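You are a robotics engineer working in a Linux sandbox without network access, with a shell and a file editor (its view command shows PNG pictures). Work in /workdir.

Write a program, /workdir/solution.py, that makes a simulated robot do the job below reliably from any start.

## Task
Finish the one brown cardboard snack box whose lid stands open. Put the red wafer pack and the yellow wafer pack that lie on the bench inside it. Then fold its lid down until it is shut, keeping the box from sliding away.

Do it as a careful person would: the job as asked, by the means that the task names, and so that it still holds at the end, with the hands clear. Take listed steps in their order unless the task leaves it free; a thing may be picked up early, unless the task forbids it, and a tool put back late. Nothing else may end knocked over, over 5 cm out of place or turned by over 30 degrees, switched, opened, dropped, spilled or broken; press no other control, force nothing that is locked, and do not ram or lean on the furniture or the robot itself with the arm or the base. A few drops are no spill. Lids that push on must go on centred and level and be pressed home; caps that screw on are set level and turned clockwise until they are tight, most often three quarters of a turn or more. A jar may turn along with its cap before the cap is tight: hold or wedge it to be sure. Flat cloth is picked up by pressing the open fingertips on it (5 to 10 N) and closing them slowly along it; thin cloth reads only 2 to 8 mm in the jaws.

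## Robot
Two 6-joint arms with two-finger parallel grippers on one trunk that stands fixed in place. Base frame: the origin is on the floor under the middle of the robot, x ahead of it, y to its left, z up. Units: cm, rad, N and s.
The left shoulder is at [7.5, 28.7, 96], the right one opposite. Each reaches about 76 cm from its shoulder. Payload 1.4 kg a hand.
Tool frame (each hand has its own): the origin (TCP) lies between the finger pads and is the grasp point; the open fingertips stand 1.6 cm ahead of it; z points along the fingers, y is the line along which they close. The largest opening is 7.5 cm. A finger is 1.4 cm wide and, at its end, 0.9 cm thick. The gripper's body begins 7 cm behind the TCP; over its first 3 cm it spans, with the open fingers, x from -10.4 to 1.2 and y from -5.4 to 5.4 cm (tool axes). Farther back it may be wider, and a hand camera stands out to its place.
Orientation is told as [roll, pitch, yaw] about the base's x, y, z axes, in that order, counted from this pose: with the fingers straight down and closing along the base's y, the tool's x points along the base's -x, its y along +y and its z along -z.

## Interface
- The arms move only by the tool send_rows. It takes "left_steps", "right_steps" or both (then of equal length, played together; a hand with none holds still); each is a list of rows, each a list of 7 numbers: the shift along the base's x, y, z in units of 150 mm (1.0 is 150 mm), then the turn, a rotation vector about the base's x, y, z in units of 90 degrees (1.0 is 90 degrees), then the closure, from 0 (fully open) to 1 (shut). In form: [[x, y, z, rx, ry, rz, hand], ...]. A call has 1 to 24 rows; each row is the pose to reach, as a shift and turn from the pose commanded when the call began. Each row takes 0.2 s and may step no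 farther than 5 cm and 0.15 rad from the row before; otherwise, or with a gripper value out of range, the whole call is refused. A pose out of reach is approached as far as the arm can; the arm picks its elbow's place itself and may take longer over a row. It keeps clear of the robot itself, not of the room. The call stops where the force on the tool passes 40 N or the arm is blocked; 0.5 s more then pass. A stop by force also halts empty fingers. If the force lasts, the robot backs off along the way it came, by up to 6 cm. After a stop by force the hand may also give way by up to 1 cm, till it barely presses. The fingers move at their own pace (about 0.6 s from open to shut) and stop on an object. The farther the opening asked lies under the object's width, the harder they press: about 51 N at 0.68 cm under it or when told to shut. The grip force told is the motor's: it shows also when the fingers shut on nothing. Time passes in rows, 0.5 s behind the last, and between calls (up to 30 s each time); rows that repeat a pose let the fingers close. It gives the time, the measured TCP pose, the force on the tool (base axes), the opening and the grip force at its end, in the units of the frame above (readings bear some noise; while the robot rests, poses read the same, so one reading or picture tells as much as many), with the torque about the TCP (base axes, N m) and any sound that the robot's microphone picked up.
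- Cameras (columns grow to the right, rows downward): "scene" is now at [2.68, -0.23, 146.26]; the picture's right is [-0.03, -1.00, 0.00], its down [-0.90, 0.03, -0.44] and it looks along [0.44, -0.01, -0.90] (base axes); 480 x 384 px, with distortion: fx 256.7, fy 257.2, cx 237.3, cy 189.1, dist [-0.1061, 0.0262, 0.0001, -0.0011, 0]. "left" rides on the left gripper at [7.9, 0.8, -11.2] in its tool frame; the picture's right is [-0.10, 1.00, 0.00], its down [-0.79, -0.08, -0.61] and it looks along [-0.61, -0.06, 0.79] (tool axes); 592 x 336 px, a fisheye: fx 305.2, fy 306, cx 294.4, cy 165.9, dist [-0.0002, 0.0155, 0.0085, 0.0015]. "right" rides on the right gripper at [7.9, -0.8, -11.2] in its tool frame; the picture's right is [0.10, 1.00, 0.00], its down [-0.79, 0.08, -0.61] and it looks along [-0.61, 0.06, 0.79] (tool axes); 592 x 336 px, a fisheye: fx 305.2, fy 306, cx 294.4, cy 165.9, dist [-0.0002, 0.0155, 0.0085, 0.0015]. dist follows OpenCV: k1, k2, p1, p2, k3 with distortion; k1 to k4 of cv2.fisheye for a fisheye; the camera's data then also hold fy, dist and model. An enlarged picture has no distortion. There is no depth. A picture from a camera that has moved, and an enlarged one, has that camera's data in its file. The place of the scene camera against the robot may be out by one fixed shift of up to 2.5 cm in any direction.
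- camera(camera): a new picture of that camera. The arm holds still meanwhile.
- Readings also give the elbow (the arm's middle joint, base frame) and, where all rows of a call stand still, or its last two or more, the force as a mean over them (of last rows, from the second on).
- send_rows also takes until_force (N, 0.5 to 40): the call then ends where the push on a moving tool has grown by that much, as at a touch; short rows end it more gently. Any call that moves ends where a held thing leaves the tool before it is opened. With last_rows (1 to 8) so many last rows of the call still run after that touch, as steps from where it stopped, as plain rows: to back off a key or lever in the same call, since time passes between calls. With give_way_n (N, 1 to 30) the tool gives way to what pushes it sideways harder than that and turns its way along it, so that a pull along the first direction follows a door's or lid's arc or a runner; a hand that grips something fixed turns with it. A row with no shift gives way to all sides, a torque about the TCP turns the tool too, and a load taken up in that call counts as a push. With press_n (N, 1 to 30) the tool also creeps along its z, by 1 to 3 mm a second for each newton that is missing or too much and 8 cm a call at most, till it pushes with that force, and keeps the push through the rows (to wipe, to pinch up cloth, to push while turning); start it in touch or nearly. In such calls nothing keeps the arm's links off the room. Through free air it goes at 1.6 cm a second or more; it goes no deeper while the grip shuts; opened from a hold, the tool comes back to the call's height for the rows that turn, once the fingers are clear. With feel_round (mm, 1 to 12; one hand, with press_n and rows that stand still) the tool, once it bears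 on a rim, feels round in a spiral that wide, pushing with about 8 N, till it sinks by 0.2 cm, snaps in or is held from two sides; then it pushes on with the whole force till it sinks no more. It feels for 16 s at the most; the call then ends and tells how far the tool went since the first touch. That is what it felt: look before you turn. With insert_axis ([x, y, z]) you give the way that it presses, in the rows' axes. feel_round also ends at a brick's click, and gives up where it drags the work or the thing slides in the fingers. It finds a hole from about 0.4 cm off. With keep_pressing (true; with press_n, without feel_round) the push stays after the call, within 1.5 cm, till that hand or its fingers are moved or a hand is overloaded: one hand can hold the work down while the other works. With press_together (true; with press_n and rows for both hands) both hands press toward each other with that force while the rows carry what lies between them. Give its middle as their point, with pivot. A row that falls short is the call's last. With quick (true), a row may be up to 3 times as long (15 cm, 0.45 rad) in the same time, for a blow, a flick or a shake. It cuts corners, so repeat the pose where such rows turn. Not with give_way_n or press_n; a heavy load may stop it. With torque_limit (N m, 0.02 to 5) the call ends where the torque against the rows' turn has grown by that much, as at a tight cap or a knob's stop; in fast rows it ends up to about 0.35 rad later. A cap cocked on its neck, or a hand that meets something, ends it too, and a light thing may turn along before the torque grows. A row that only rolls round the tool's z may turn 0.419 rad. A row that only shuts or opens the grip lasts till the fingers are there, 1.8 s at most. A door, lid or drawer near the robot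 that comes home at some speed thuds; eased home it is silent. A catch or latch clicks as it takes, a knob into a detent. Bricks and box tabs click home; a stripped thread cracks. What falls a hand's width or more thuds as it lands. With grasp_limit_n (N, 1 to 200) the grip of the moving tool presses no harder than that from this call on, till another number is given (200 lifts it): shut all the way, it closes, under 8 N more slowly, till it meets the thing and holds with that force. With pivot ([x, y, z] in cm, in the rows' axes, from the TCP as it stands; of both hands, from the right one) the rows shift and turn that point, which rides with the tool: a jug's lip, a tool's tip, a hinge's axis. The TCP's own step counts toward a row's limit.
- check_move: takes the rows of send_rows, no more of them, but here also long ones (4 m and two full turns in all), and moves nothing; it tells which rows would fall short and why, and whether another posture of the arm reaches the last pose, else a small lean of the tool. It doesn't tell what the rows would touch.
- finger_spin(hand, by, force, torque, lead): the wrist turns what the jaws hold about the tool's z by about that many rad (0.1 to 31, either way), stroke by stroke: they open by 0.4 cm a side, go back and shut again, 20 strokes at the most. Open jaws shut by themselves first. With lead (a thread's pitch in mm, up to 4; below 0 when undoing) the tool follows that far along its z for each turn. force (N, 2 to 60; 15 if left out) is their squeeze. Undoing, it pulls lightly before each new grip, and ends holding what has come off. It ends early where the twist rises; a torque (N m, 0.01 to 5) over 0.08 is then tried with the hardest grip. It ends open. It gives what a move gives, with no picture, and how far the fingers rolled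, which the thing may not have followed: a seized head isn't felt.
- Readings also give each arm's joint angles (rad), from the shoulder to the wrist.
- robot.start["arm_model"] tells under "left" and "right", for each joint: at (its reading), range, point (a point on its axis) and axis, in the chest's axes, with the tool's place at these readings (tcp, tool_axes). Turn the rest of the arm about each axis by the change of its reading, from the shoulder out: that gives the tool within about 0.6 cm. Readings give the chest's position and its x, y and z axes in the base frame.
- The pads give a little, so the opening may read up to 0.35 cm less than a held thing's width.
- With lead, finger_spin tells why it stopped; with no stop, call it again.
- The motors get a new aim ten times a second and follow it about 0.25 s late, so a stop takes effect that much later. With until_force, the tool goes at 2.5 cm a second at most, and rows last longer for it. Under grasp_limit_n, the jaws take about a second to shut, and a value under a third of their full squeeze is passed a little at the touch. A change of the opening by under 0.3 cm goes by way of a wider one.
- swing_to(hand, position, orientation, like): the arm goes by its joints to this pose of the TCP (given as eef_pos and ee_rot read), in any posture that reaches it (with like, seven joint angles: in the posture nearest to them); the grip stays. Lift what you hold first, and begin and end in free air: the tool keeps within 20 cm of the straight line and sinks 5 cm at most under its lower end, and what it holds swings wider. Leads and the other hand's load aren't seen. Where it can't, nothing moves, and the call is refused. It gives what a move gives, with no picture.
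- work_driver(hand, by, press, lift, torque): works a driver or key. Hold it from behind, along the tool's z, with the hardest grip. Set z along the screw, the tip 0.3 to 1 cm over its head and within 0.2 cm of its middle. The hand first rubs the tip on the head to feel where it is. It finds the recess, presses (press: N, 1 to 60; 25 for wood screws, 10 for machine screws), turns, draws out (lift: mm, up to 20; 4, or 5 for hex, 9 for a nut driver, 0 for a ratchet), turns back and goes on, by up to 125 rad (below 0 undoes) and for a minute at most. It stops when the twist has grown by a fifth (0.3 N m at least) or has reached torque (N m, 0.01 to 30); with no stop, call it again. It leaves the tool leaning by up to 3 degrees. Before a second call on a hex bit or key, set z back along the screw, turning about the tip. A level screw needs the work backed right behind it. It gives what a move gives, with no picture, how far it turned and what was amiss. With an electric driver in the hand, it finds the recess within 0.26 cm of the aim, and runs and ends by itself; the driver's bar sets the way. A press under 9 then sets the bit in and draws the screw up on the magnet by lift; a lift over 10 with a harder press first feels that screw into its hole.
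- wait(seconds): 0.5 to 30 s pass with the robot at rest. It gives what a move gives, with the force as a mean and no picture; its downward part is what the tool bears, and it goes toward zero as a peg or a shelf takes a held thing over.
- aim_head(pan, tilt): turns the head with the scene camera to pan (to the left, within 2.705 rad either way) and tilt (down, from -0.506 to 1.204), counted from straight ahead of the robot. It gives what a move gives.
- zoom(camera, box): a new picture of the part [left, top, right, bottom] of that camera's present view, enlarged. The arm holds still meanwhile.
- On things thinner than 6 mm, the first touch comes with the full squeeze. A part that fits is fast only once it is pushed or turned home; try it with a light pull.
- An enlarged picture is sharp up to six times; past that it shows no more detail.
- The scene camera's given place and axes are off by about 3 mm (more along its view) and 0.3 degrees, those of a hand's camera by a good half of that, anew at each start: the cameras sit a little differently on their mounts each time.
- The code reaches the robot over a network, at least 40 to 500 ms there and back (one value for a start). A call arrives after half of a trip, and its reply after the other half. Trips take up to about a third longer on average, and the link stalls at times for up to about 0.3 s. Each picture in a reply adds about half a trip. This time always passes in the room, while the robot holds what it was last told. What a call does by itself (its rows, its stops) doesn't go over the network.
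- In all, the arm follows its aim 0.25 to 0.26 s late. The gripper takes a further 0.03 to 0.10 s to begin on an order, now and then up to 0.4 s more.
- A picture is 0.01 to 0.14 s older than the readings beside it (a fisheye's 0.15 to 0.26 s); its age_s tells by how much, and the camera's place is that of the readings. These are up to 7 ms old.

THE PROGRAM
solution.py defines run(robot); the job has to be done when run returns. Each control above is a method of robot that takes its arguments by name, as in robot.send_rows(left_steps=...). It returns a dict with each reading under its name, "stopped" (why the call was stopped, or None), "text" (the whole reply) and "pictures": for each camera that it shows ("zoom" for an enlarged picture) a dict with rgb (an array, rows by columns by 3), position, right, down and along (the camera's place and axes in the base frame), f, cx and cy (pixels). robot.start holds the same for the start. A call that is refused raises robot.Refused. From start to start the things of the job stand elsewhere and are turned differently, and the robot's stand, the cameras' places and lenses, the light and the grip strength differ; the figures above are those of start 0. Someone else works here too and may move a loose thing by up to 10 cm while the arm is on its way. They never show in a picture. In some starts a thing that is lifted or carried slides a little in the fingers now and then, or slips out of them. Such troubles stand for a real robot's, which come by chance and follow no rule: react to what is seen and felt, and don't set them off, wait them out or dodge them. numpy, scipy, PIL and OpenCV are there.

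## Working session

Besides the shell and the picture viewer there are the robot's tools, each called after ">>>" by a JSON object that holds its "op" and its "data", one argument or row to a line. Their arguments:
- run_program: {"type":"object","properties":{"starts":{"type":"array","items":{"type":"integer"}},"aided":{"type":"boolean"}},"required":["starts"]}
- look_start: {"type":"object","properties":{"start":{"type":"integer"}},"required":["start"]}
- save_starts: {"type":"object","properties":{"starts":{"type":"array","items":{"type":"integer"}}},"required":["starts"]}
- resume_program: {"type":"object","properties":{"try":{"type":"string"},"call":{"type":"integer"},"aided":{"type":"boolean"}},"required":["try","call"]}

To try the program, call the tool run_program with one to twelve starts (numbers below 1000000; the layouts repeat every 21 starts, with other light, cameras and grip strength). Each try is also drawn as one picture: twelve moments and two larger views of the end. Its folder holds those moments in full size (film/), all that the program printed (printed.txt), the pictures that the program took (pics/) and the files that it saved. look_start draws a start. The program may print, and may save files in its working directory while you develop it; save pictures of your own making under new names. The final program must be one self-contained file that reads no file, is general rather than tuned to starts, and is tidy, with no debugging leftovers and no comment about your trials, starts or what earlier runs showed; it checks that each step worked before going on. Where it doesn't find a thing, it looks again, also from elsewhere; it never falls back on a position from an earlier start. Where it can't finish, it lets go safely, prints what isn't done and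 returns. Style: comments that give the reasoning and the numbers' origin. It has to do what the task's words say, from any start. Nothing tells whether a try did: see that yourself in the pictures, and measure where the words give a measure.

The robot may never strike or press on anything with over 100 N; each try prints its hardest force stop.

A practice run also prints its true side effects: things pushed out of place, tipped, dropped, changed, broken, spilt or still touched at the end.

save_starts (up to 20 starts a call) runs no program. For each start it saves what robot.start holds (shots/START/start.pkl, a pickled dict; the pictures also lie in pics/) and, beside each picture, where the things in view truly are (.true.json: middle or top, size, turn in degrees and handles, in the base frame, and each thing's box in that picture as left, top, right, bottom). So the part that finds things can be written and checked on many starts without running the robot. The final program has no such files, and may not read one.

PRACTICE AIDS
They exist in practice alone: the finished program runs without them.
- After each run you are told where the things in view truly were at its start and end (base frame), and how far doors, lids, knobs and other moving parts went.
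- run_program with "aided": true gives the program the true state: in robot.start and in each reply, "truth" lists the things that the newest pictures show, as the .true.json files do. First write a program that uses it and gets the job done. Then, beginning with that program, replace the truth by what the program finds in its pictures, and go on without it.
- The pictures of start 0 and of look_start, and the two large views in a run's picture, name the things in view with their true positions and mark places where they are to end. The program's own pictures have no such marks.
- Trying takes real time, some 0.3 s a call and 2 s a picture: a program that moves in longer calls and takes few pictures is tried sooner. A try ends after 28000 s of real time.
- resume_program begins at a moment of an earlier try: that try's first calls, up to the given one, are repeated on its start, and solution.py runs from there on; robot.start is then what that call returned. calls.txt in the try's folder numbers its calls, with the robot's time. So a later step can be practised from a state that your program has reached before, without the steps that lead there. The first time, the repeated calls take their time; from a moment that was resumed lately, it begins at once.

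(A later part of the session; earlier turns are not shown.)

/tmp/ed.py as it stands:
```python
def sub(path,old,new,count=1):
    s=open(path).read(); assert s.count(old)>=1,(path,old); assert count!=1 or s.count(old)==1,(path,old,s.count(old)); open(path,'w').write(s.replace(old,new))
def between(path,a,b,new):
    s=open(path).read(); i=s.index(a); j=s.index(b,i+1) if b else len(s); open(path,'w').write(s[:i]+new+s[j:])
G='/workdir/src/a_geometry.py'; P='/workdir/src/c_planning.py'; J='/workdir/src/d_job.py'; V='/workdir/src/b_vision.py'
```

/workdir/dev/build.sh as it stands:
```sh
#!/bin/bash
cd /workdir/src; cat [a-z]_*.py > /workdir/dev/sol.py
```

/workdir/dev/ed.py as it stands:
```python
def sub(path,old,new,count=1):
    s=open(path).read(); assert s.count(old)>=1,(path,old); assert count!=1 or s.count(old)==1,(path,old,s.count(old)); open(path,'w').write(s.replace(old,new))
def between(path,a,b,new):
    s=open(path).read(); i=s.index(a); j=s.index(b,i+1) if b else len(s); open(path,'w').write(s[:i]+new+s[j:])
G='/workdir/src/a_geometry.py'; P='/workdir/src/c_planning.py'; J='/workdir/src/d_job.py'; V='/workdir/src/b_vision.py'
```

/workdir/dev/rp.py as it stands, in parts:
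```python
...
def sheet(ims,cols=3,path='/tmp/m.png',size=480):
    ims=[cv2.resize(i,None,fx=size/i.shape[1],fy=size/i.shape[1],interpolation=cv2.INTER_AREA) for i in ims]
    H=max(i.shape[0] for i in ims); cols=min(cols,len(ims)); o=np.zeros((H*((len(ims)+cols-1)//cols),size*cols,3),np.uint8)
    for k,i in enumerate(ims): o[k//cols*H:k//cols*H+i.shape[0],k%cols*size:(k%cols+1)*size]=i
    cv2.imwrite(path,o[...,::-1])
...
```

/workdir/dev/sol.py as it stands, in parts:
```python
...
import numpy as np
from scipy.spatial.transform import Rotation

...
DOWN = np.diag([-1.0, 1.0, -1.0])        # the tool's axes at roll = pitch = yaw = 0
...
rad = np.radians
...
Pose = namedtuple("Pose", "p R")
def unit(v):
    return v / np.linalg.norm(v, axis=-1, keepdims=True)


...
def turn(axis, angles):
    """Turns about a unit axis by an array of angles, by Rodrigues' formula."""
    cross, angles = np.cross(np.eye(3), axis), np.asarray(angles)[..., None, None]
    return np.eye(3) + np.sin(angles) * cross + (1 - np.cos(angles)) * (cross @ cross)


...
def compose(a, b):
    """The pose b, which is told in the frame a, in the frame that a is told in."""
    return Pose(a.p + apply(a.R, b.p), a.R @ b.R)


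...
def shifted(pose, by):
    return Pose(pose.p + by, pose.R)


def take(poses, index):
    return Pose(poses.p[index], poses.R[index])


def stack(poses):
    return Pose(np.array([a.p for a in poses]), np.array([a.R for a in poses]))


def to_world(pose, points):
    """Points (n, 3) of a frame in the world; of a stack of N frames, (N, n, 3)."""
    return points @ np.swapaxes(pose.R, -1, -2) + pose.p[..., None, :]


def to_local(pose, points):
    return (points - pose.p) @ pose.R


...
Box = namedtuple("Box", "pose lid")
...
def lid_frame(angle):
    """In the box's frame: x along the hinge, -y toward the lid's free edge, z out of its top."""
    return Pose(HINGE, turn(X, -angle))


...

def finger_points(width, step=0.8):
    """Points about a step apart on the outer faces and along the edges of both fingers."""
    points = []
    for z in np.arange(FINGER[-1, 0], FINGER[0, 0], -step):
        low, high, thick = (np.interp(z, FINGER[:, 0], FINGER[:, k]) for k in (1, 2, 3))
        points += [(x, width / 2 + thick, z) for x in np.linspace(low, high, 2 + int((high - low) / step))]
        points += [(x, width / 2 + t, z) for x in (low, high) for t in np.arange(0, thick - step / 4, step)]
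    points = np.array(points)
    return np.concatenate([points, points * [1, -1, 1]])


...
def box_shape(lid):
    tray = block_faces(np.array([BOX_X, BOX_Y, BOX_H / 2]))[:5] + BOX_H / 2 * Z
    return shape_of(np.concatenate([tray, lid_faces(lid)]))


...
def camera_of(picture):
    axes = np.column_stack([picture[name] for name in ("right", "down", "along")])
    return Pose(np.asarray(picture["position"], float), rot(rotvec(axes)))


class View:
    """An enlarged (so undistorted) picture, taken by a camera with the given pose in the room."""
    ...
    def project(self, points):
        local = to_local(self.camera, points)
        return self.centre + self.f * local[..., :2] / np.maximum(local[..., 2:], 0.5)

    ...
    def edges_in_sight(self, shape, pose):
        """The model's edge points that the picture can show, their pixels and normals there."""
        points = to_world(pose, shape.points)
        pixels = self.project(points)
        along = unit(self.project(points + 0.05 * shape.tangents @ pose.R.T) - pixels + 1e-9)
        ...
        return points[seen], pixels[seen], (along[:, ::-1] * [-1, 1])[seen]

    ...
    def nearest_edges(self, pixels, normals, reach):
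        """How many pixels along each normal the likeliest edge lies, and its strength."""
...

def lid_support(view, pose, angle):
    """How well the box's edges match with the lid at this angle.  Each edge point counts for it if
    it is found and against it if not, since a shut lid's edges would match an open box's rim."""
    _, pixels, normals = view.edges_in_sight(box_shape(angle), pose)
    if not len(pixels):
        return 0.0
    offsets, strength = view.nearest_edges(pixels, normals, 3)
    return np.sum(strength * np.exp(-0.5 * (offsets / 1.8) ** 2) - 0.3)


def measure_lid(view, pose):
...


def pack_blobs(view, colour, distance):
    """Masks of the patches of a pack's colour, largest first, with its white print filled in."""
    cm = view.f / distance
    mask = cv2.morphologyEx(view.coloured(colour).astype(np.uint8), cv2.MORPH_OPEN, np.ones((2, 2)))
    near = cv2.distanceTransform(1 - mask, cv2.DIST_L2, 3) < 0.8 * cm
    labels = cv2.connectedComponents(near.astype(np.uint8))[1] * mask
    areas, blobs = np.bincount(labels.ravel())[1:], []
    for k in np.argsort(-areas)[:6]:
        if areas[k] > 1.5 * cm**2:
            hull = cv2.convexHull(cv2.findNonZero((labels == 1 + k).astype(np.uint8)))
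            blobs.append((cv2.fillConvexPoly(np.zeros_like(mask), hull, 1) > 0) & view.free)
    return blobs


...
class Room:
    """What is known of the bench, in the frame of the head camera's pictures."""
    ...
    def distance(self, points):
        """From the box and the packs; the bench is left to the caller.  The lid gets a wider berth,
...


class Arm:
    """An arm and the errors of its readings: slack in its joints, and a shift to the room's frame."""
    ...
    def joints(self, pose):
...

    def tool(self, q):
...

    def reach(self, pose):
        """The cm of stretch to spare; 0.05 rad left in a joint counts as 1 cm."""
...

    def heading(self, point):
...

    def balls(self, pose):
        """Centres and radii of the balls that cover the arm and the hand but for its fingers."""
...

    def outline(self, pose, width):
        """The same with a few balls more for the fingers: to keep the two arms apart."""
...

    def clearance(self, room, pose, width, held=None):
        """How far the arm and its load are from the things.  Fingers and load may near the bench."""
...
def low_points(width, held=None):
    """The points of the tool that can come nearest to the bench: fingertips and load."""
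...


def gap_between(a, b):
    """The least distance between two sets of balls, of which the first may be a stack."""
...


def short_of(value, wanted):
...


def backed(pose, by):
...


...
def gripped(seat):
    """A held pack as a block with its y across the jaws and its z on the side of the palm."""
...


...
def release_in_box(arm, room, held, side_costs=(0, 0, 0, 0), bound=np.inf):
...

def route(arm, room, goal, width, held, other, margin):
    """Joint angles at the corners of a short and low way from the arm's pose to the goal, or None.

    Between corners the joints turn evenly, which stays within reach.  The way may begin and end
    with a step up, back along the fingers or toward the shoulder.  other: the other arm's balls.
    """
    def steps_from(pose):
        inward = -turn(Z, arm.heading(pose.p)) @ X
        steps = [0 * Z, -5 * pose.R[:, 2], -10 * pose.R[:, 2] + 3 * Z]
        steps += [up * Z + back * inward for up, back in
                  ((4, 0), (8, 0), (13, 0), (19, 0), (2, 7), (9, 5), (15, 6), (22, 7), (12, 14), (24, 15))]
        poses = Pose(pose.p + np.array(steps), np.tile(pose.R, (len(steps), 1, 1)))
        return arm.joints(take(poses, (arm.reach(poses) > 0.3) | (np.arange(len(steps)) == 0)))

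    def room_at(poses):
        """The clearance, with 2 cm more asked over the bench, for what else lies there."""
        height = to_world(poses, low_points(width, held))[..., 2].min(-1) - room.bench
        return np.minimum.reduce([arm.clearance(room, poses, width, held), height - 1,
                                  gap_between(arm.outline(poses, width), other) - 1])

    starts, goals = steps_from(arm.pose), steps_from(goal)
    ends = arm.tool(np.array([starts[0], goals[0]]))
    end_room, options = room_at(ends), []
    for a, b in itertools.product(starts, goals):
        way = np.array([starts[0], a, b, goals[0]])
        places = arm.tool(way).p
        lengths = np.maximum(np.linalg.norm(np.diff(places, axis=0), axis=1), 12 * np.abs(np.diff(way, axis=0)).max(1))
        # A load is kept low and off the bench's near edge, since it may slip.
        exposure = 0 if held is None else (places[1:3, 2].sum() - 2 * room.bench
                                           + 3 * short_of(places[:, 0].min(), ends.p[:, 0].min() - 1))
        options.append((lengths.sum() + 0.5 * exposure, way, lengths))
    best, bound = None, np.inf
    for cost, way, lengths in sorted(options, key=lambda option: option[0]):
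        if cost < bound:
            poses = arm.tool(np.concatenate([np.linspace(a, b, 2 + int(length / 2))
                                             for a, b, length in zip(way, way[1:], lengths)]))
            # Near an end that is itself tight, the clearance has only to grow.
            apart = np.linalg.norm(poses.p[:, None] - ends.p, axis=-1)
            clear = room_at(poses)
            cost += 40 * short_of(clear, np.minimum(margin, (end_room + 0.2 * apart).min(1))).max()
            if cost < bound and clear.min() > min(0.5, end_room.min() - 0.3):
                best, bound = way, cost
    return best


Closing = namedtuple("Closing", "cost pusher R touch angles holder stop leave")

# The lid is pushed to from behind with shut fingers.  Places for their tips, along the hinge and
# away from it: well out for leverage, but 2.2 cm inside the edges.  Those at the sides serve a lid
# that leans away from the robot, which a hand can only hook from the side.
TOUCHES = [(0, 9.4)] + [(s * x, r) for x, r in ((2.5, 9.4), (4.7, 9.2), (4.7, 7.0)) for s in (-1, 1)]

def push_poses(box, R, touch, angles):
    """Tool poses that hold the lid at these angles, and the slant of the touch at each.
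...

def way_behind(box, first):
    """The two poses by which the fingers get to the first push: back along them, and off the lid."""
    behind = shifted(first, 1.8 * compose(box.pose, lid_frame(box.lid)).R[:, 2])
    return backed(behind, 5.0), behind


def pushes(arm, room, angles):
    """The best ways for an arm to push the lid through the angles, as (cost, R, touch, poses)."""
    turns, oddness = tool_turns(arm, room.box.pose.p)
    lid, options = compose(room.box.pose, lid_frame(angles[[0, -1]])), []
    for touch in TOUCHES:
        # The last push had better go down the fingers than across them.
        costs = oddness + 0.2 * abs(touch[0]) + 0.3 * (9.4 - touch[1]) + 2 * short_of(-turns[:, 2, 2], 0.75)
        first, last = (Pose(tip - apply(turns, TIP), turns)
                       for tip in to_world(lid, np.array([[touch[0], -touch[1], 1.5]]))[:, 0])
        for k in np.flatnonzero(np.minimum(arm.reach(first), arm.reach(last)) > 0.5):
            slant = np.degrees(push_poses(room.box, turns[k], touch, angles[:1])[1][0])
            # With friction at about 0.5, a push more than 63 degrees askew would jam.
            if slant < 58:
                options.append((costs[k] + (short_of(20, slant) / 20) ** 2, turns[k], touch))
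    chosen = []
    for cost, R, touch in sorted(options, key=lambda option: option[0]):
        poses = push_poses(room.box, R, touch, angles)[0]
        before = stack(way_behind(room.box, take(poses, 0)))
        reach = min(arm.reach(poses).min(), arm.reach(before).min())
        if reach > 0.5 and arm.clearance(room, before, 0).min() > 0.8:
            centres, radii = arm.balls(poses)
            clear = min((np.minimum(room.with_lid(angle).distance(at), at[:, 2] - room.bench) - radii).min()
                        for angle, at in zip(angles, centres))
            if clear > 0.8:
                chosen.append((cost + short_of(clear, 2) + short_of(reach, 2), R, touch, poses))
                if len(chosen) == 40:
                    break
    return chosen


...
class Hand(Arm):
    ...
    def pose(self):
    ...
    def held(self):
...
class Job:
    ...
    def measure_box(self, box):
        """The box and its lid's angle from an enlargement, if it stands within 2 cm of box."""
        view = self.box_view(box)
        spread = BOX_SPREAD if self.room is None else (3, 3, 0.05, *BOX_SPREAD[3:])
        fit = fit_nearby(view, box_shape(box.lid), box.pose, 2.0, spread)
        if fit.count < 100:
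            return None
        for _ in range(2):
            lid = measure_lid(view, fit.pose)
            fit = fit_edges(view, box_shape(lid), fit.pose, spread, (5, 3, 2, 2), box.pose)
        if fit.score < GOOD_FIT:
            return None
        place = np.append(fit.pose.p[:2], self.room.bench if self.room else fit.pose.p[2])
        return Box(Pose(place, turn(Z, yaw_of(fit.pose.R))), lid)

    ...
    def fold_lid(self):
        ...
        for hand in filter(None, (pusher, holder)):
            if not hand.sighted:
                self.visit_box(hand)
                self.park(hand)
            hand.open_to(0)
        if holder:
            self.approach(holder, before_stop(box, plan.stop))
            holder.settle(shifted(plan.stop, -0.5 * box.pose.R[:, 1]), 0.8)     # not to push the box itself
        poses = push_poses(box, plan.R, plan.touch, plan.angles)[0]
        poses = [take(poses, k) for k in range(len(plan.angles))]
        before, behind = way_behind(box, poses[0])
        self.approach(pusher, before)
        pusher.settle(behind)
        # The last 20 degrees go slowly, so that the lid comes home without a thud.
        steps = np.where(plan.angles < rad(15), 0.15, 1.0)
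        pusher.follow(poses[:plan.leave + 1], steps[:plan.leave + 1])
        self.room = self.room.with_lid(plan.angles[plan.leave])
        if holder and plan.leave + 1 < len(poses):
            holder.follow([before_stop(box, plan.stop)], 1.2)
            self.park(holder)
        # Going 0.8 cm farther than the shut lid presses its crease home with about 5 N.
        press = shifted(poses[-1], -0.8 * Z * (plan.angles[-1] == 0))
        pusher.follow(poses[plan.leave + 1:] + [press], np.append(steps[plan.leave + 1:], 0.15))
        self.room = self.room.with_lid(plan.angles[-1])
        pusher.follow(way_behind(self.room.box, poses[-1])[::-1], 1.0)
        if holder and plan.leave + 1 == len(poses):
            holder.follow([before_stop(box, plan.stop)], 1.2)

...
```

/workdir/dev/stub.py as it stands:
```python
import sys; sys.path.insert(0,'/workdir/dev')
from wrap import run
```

```bash
cd /workdir/dev; export OMP_NUM_THREADS=1 OPENBLAS_NUM_THREADS=1; python3 - <<'E'
from ed import *
between(P,'def way_behind(','def pushes','''def way_behind(box, first, slant):
    """The two poses by which the fingers get to the first push: back along them, and off the touch."""
    normal, along = compose(box.pose, lid_frame(box.lid)).R[:, 2], first.R[:, 2]
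    outward = unit(normal * (along @ normal) - along + 1e-9)
    behind = shifted(first, 1.8 * (np.cos(slant) * normal + np.sin(slant) * outward))
    return backed(behind, 5.0), behind


''')
sub(P,'''        poses = push_poses(room.box, R, touch, angles)[0]
        before = stack(way_behind(room.box, take(poses, 0)))''','''        poses, slants = push_poses(room.box, R, touch, angles)
        before = stack(way_behind(room.box, take(poses, 0), slants[0]))''')
sub(P,"arm.clearance(room, before, 0).min() > 0.8","arm.clearance(room, before, 0).min() > 0.4")
sub(P,"            if clear > 0.8:\n","            if clear > 0.5:\n")
sub(P,"((2.5, 9.4), (4.7, 9.2), (4.7, 7.0))","((2.5, 9.4), (4.7, 9.2), (4.7, 7.0), (5.3, 5.5))")
sub(P,"but 2.2 cm inside the edges.","but about 2 cm inside the edges.")
sub(J,'''        poses = push_poses(box, plan.R, plan.touch, plan.angles)[0]
''','''        poses, slants = push_poses(box, plan.R, plan.touch, plan.angles)
''')
sub(J,"way_behind(box, poses[0])","way_behind(box, poses[0], slants[0])")
sub(J,"way_behind(self.room.box, poses[-1])","way_behind(self.room.box, poses[-1], slants[-1])")
between(V,'def lid_support(','def pack_blobs','''def measure_lid(view, box):
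    """The lid's angle at which the box's edges match best; far from the known one only on clear
    evidence, since an arm may hide the lid.  Each edge point counts for an angle if it is found and
    against it if not: a shut lid's edges would match an open box's rim."""
    def support(angle):
        _, pixels, normals = view.edges_in_sight(box_shape(angle), box.pose)
        offsets, strength = view.nearest_edges(pixels, normals, 3) if len(pixels) else np.zeros((2, 0))
        return np.sum(strength * np.exp(-0.5 * (offsets / 1.8) ** 2) - 0.3) - min(10, 40 * abs(angle - box.lid))

    rough = max([box.lid, *rad(np.arange(0, 170, 3))], key=support)
    return max(rough + rad(np.arange(-2, 2.1, 0.5)), key=support)


''')
sub(J,"lid = measure_lid(view, fit.pose)\n            fit =","lid = measure_lid(view, Box(fit.pose, box.lid))\n            fit =")
sub(J,'''        lid = measure_lid(view, fit.pose)
        if abs(lid - box.lid) > rad(5) and lid_support(view, fit.pose, lid) > lid_support(view, fit.pose, box.lid) + 10:
''','''        if abs(measure_lid(view, Box(fit.pose, box.lid)) - box.lid) > rad(6):
''')
E
bash build.sh; cat > t10.py <<'E'
from tp import *
from t6h import *
room=Room(Box(Pose(np.array([57.1,8.5,72.9]),turn(Z,rad(158.5))),rad(117.5)),{'yellow':Pose(np.array([65.9,29.3,73.9]),turn(Z,rad(177)))})
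arm=Arm('left'); arm.shift=np.array([1.41,.86,1.84]); arm.slack=rad([0,0,0,-.88,.69,1.56])
R=R_of([.62,.32,-.72],-153); arm.pose=Pose(np.array([45.5,-2.1,75.1])+[-1.67,-.86,4.64],R)
seat=Pose(np.array([-2.2,0,3.4]),R_of([-.69,.01,-.72],-179)); held=gripped(seat)
rel=release_in_box(arm,room,held,[1.05,0,1.78,.92]); print(rel.cost,rel.pose.p,rel.pose.R[:,2],rel.pose.R[:,0],rel.landing)
print('clear',arm.clearance(room,arm.pose,4,held),arm.clearance(room,rel.entry,4,held),'reach',arm.reach(arm.pose),arm.reach(rel.entry),arm.joints(arm.pose),arm.joints(rel.entry))
o=Arm('right'); other=o.outline(Pose(np.array([24,-46,101.]),DOWN),7.5)
w=route(arm,room,rel.entry,4,held,other,3.0); print(w if w is None else arm.tool(w).p)
E
cat > t6h.py <<'E'
from sol import *
def R_of(z,yaw):
    z=unit(np.array(z)); h=np.array([np.cos(rad(yaw)),np.sin(rad(yaw)),0]); x=unit(h-Z*(h@z)/z[2]); return np.column_stack([x,np.cross(z,x),z])
E
python3 t10.py
```

```text
5.775704309082366 [54.3  8.3 78.6] [ 0.3 -0.4 -0.9] [-0.9  0.1 -0.3] (np.float64(0.0), np.float64(2.1), np.float64(0.0))
clear 0.7613884229292196 1.1635515001576533 reach 7.15162622522309 6.3319714091813 [0.9 1.  1.3 0.7 2.3 1.3] [0.3 0.8 1.2 0.6 1.3 0.3]
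None
```

```bash
cd /workdir; tail -22 runs/016_start13/calls.txt | cut -c1-160; awk '/> fold_lid/{f=1} f' runs/016_start13/log.txt | cut -c1-200 | head -20; for s in 12 14 15 16 17 19; do grep -B1 "thud" runs/016_start$s/log.txt | cut -c1-60 | tr '\n' ' '; echo; done
```

```text
91 182.1 s send_rows
92 184.1 s send_rows
93 185.1 s send_rows
94 186.1 s send_rows
95 190.9 s send_rows
96 191.0 s zoom
97 191.2 s zoom
98 193.9 s send_rows
99 194.9 s send_rows
100 196.7 s send_rows
101 197.7 s send_rows
102 203.1 s send_rows
103 206.3 s send_rows
104 207.9 s send_rows
105 213.4 s send_rows
106 215.0 s send_rows
107 219.0 s send_rows
108 221.4 s send_rows
109 221.5 s zoom
110 228.0 s send_rows
111 228.2 s zoom
112 230.1 s zoom
 > fold_lid 
   - closing_plan  -> Closing(2.2 right [ 0.35  0.54 -0.77] (2.5, 9.4) leave 8 P([48.2 -1.6 75.4] z[ 0.47 -0.61 -0.64] y54))  [10.8s]
   > approach left P([45.5  0.7 78.7] z[ 0.47 -0.61 -0.64] y54)
     - travel left P([45.5  0.7 78.7] z[ 0.47 -0.61 -0.64] y54) -> None err [-0.05  0.2   0.61] 0.2 lead [0.  0.  0.4] w0.0 [0.2s]
     - fit_nearby v089 -> Fit(0.60 n283 P([54.1 -5.9 72.2] z[-0.01  0.    1.  ] y-122))  [0.8s]
     - align left P([54.1 -5.9 72.2] z[-0.01  0.    1.  ] y-122) P([54.1 -5.9 72.4] z[0. 0. 1.] y-123) -> None shift [2.49 0.38 1.52] slack [ 0.63  0.48 -1.04] [0.0s]
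     - settle left P([45.5  0.7 78.7] z[ 0.47 -0.61 -0.64] y54) -> None err [0.01 0.06 0.05] 0.2 lead [-0.17  0.04 -0.3 ] w0.0 [0.0s]
   - settle left P([47.8 -1.4 75.4] z[ 0.47 -0.61 -0.64] y54) 0.80 -> None err [ 0.12 -0.09  0.11] 0.3 lead [-0.08 -0.03 -0.4 ] w0.0 [0.0s]
   > approach right P([ 62.1 -19.   90.5] z[ 0.35  0.54 -0.77] y140)
     - travel right P([ 62.1 -19.   90.5] z[ 0.35  0.54 -0.77] y140) -> None err [ 0.2  -0.14  0.73] 0.8 lead [0.  0.  0.4] w0.03 [0.1s]
     - fit_nearby v097 -> Fit(0.68 n259 P([53.9 -5.9 71.7] z[-0.    0.01  1.  ] y-123))  [0.8s]
     - align right P([53.9 -5.9 71.7] z[-0.    0.01  1.  ] y-123) P([54.1 -5.9 72.4] z[0. 0. 1.] y-123) -> None shift [ 2.38 -0.09  1.41] slack [ 1.01 -0.11 -0.85] [0.0s]
     - settle right P([ 62.1 -19.   90.5] z[ 0.35  0.54 -0.77] y140) -> None err [-0.02  0.03 -0.16] 0.4 lead [0.06 0.18 0.66] w0.03 [0.0s]
   - settle right P([ 63.9 -16.3  86.7] z[ 0.35  0.54 -0.77] y140) -> None err [0.06 0.03 0.19] 0.6 lead [ 0.03  0.18 -0.36] w0.03 [0.0s]
   - travel left P([ 25.2  46.4 101.6] z[-0.01  0.   -1.  ] y179) 4.00 -> None err [ 0.07 -0.07  0.09] 1.1 lead [0.  0.  0.4] w0.0 [0.1s]
      !! None ["right joints allow a turn about the tool's z of: [0.873, -3.316]", 'heard: thud'] [-2.3, -1.9, 4.9]
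 > survey 
      T pack [52.8, -4.4, 72.1] -34.0 0 box [52.0, -5.9, 71.1] -123.0 pack [50.4, -7.9, 72.1] 147.0 0 lid 0.8 
   - fit_nearby v110 -> Fit(0.65 n191 P([54.2 -5.7 72.4] z[-0.  0.  1.] y-123))  [0.4s]
   - measure_box Box(P([54.1 -5.9 72.4] z[0. 0. 1.] y-123) lid 0.0) -> Box(P([54.2 -5.7 72.4] z[0. 0. 1.] y-123) lid -0.5)  [1.5s]
   - travel left P([ 24.1  47.6 100.8] z[-0.03 -0.02 -1.  ]        !! None ["right joints allow a turn about the tool's z 
   - travel right P([ 23.4 -44.9 101.6] z[-0.04  0.04 -1.  ]       !! None ["left joints allow a turn about the tool's z  
   - travel left P([ 23.4  47.5 101. ] z[ 0.02  0.05 -1.  ]        !! None ["right joints allow a turn about the tool's z 
   - travel right P([ 22.4 -45.8 100.6] z[ 0.03 -0.01 -1.  ]       !! None ["left joints allow a turn about the tool's z  
   - travel left P([ 23.3  46.  101.5] z[ 0.03  0.05 -1.  ]        !! None ["right joints allow a turn about the tool's z 
   - travel left P([ 23.2  47.3 100.9] z[-0.02 -0.04 -1.  ]        !! None ["right joints allow a turn about the tool's z 
```

```bash
cd /workdir; cat > solution.py <<'E'
def run(robot):
    for k in range(22):
        r=robot.send_rows(right_steps=[[0,0,-0.05/15,0,0,0,1],[0,0,-0.1/15,0,0,0,1]])
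        lid=[t['now'] for t in r.get('truth',[]) if t['name']=='lid']
        print(k,r['right_eef_pos'][2],lid,r['right_ft_force'][2],'thud' if 'thud' in r['text'] else '',end=' | ')
E
```

```text
(no output)
```

>>> {"op": "resume_program", "data": {
  "try": "016_start13",
  "call": 104,
  "aided": true
}}

```text
start 13: the program ran to its end; ended at 230 s after 22 calls; force stops 0; side effects: box lid is still touched; picture: runs/017_start13/film.png
truly, at the start (base frame, cm): wafer pack middle [55.6, -33.8, 72.0], turned -44.0 degrees; snack box top [52.0, -6.1, 71.1], turned -123.0 degrees; wafer pack middle [41.0, 27.4, 72.0], turned 107.0 degrees; lid middle [59.1, -10.7, 83.8], turned to 117.4 degrees (shut 0.0, open 115.0); snack box middle [52.0, -6.1, 74.2], turned -123.0 degrees
truly, at the end (base frame, cm): wafer pack middle [53.0, -4.2, 72.1], turned -34.0 degrees; snack box top [52.2, -5.9, 71.1], turned -123.0 degrees; wafer pack middle [50.4, -7.9, 72.1], turned 147.0 degrees; lid middle [51.3, -5.3, 76.9], turned to -0.0 degrees (shut 0.0, open 115.0); snack box middle [52.2, -5.9, 74.2], turned -123.0 degrees; mobile phone middle [70.3, -10.0, 71.5], turned -20.0 degrees; left front corner flap middle [80.0, -11.8, 74.2], turned to 3.6 degrees (shut 0.0, open 90.0); front wall middle [80.0, -21.8, 74.0], turned to 0.0 degrees (shut 0.0, open 90.0); right front corner flap middle [80.2, -31.8, 74.0], turned to 0.0 degrees (shut 0.0, open 90.0); left side wall middle [88.8, -11.8, 74.1], turned to 2.5 degrees (shut 0.0, open 90.0); left side wall middle [83.5, 14.8, 72.6], turned to 2.2 degrees (shut 0.0, open 90.0); wrapped mint middle [68.2, 34.8, 71.4], turned -145.0 degrees; box blank middle [88.9, -21.8, 74.0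], turned -179.0 degrees; left front corner flap middle [89.8, 6.0, 72.6], turned to 178.2 degrees (shut 0.0, open 90.0)
truly, parts that move: lid turns from 0 (shut) to 115 (open) degrees: 117.4 at the start, -0 to 118 on the way, -0 at the end; left front corner flap turns from 0 (shut) to 90 (open) degrees: 3.6 at the start, 3.6 to 3.6 on the way, 3.6 at the end; front wall turns from 0 (shut) to 90 (open) degrees: 0 at the start, 0 to 0 on the way, 0 at the end; right front corner flap turns from 0 (shut) to 90 (open) degrees: 0 at the start, 0 to 0 on the way, 0 at the end; right side wall turns from 0 (shut) to 90 (open) degrees: 0 at the start, 0 to 0 on the way, 0 at the end; left side wall turns from 0 (shut) to 90 (open) degrees: 2.5 at the start, 2.2 to 2.5 on the way, 2.5 at the end; top cabinet drawer slides from 0 (shut) to 455 (open) mm: 0 at the start, 0 to 0 on the way, 0 at the end; left side wall turns from 0 (shut) to 90 (open) degrees: 2.5 at the start, 2.5 to 2.5 on the way, 2.5 at the end
0 81.0 [8.7] 1.4  | 1 80.81 [7.6] 1.9  | 2 80.81 [7.6] 2.1  | 3 80.68 [6.7] 1.9  | 4 80.54 [5.8] 1.4  | 5 80.51 [5.7] 2.4  | 6 80.36 [4.9] 2.1  | 7 80.21 [3.8] 1.1  | 8 80.14 [3.3] 1.7  | 9 79.99 [2.3] 2.0  | 10 79.96 [2.1] 1.4  | 11 79.82 [1.2] 1.6  | 12 79.66 [-0.0] 0.8 thud | 13 79.64 [-0.0] 2.0  | 14 79.65 [0.0] 2.3  | 15 79.62 [-0.0] 3.3  | 16 79.63 [-0.0] 3.1  | 17 79.58 [-0.0] 3.9  | 18 79.58 [-0.0] 5.0  | 19 79.59 [-0.0] 4.2  | 20 79.61 [-0.0] 3.9  | 21 79.54 [-0.0] 5.2  |
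```

```bash
cd /workdir; cp dev/stub.py solution.py; cd dev; export OMP_NUM_THREADS=1 OPENBLAS_NUM_THREADS=1; python3 - <<'E'
from ed import *
between(P,'def route(','Closing = namedtuple','''def route(arm, room, goal, width, held, other, margin):
    """Joint angles at the corners of a short way from the arm's pose to the goal, or None.

    The corners are chosen among places round both ends.  Between them the joints turn evenly, which
    stays within reach.  other: the other arm's balls.
    """
    def places_round(pose):
        level = [0 * Z, *(6 * turn(Z, arm.heading(pose.p) + rad(np.arange(0, 360, 45)))[..., 0])]
        steps = [step + up * Z for step in level + [-2.3 * level[1]] for up in (0, 5, 10, 16, 23)]
        steps += [-back * pose.R[:, 2] for back in (4, 9)]
        poses = Pose(pose.p + np.array(steps), np.tile(pose.R, (len(steps), 1, 1)))
        return arm.joints(take(poses, (arm.reach(poses) > 0.3) | (np.arange(len(steps)) == 0)))

    def room_at(poses):
        """The clearance, with 1 cm more asked over the bench, for what else lies there."""
        height = to_world(poses, low_points(width, held))[..., 2].min(-1) - room.bench
        return np.minimum.reduce([arm.clearance(room, poses, width, held), height - 1,
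                                  gap_between(arm.outline(poses, width), other) - 1])

    def load_at(poses):
        return to_world(poses, held.pose.p)[:, 0]

    def tolls(poses):
        """Near an end that is itself tight, the clearance has only to grow.  A load may slip, so it
        comes no nearer to the bench's front edge than it begins or ends."""
        clear, apart = room_at(poses), np.linalg.norm(poses.p[:, None] - ends.p, axis=-1)
        barred = clear < min(0.5, end_room.min() - 0.3)
        if held:
            barred |= load_at(poses)[:, 0] < load_at(ends)[:, 0].min() - 1.5
        return np.where(barred, np.inf, 40 * short_of(clear, np.minimum(margin, (end_room + 0.2 * apart).min(1))))

    q = np.concatenate([places_round(arm.pose), places_round(goal)[::-1]])
    places, ends = arm.tool(q), arm.tool(q[[0, -1]])
    end_room = room_at(ends)
    lengths = np.maximum(np.linalg.norm(places.p[:, None] - places.p, axis=-1), 12 * np.abs(q[:, None] - q).max(-1))
    # A corner counts as 4 cm, and a load is kept low.
    heights = load_at(places)[:, 2] - room.bench if held else np.zeros(len(q))
    costs, at_corners = 4 + lengths * (1 + 0.02 * (heights[:, None] + heights)), tolls(places)
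    known, checked = costs + np.maximum(at_corners[:, None], at_corners), set()
    # The cheapest way by what is known is checked, until one turns out as good as it seemed.
    best, bound = None, np.inf
    while len(checked) < 1000:
        hoped, previous = dijkstra(known, indices=0, return_predecessors=True)
        if not 1.2 * hoped[-1] < bound:
            break
        way = [len(q) - 1]
        while way[0]:
            way.insert(0, previous[way[0]])
        for a, b in set(zip(way, way[1:])) - checked:
            checked |= {(a, b), (b, a)}
            between = arm.tool(np.linspace(q[a], q[b], 2 + int(lengths[a, b] / 1.8)))
            known[a, b] = known[b, a] = costs[a, b] + tolls(between).max()
        if known[way[:-1], way[1:]].sum() < bound:
            best, bound = q[way], known[way[:-1], way[1:]].sum()
    return best


''')
sub(G,"from scipy.spatial.transform import Rotation","from scipy.sparse.csgraph import dijkstra\nfrom scipy.spatial.transform import Rotation")
sub(G,"def finger_points(width, step=0.8):","@functools.lru_cache(64)\ndef finger_points(width, step=0.8):")
E
bash build.sh; time python3 t10.py
python3 - <<'E'
from rp import *
# bench's near edge
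import json
for s in range(0,40,3):
    st=pickle.load(open(f'../shots/{s}/start.pkl','rb')); print(s,[k for k in json.load(open(f'../shots/{s}/pics/000_scene.true.json'))['things'] if 'bench' in k['name'] or 'table' in k['name'] or 'desk' in k['name']][:1])
E
```

```text
5.775704309082366 [54.3  8.3 78.6] [ 0.3 -0.4 -0.9] [-0.9  0.1 -0.3] (np.float64(0.0), np.float64(2.1), np.float64(0.0))
clear 0.7613884229292196 1.1635515001576533 reach 7.15162622522309 6.3319714091813 [0.9 1.  1.3 0.7 2.3 1.3] [0.3 0.8 1.2 0.6 1.3 0.3]
None
0 []
3 []
6 []
9 []
12 []
15 []
18 []
21 []
24 []
27 []
30 []
33 []
36 []
39 []
real	0m4.110s
user	0m3.546s
sys	0m0.294s
```

```bash
cd /workdir/dev; export OMP_NUM_THREADS=1 OPENBLAS_NUM_THREADS=1; cat >> t10.py <<'E'
for d in ([0,0,3],[0,0,6],[0,-3,0],[0,-6,0],[-3,-3,0],[-3,0,0],[-6,0,0],[3,-3,0],[0,-6,6],[0,-6,12],[-3,-3,6],[-3,-3,12]):
    p=shifted(arm.pose,np.array(d)); pts=finger_points(4); c,r=arm.balls(p); D=room.distance(c)-r
    print(d,arm.clearance(room,p,4,held).round(1),'reach',arm.reach(p).round(1),D.argmin(),to_local(p,c[D.argmin()]),D.min().round(1),gap_between(arm.outline(p,4),other).round(1))
E
python3 t10.py; cat > t11.py <<'E'
from rp import *
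ims=[]
for run in ('016_start10','016_start13','016_start18','016_start20'):
    d=f'/workdir/runs/{run}/pics/'; import json
    f=sorted(glob.glob(d+'*zoom.png'))[0]; m=json.load(open(f[:-3]+'json')); rgb=cv2.imread(f)[...,::-1].copy()
    v=View(dict(m,rgb=rgb),camera_of(m)); img=rgb.copy()
    for x in range(30,81,5):
        for y in range(-55,46,5): cv2.circle(img,tuple(v.project(np.array([x,y,72.3])).astype(int)),1 if x%10 else 2,(255,0,0) if x==40 else (0,0,255),-1)
    ims.append(img)
sheet(ims,2,size=640)
E
python3 t11.py
```

```text
5.775704309082366 [54.3  8.3 78.6] [ 0.3 -0.4 -0.9] [-0.9  0.1 -0.3] (np.float64(0.0), np.float64(2.1), np.float64(0.0))
clear 0.7613884229292196 1.1635515001576533 reach 7.15162622522309 6.3319714091813 [0.9 1.  1.3 0.7 2.3 1.3] [0.3 0.8 1.2 0.6 1.3 0.3]
None
[0, 0, 3] -0.3 reach 6.8 8 [-7.2  1.9 -8. ] 3.6 25.3
[0, 0, 6] -0.5 reach 6.2 13 [-5.5  1.9 -8. ] 5.8 24.7
[0, -3, 0] 2.1 reach 4.5 4 [-8.9  3.8 -8. ] 2.9 23.4
[0, -6, 0] 4.5 reach 1.8 4 [-8.9  3.8 -8. ] 5.1 20.7
[-3, -3, 0] 4.5 reach 5.8 4 [-8.9  3.8 -8. ] 5.4 22.4
[-3, 0, 0] 2.0 reach 8.5 2 [-8.9  0.  -8. ] 4.1 25.3
[-6, 0, 0] 3.8 reach 9.8 2 [-8.9  0.  -8. ] 6.7 24.6
[3, -3, 0] 0.6 reach 3.0 4 [-8.9  3.8 -8. ] 1.4 24.6
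[0, -6, 6] 3.2 reach 0.9 9 [-7.2  3.8 -8. ] 8.3 18.8
[0, -6, 12] 1.6 reach -0.6 19 [-3.7  3.8 -8. ] 12.4 18.6
[-3, -3, 6] 1.7 reach 4.9 4 [-8.9  3.8 -8. ] 8.6 20.6
[-3, -3, 12] -0.1 reach 3.2 19 [-3.7  3.8 -8. ] 12.9 20.1
```

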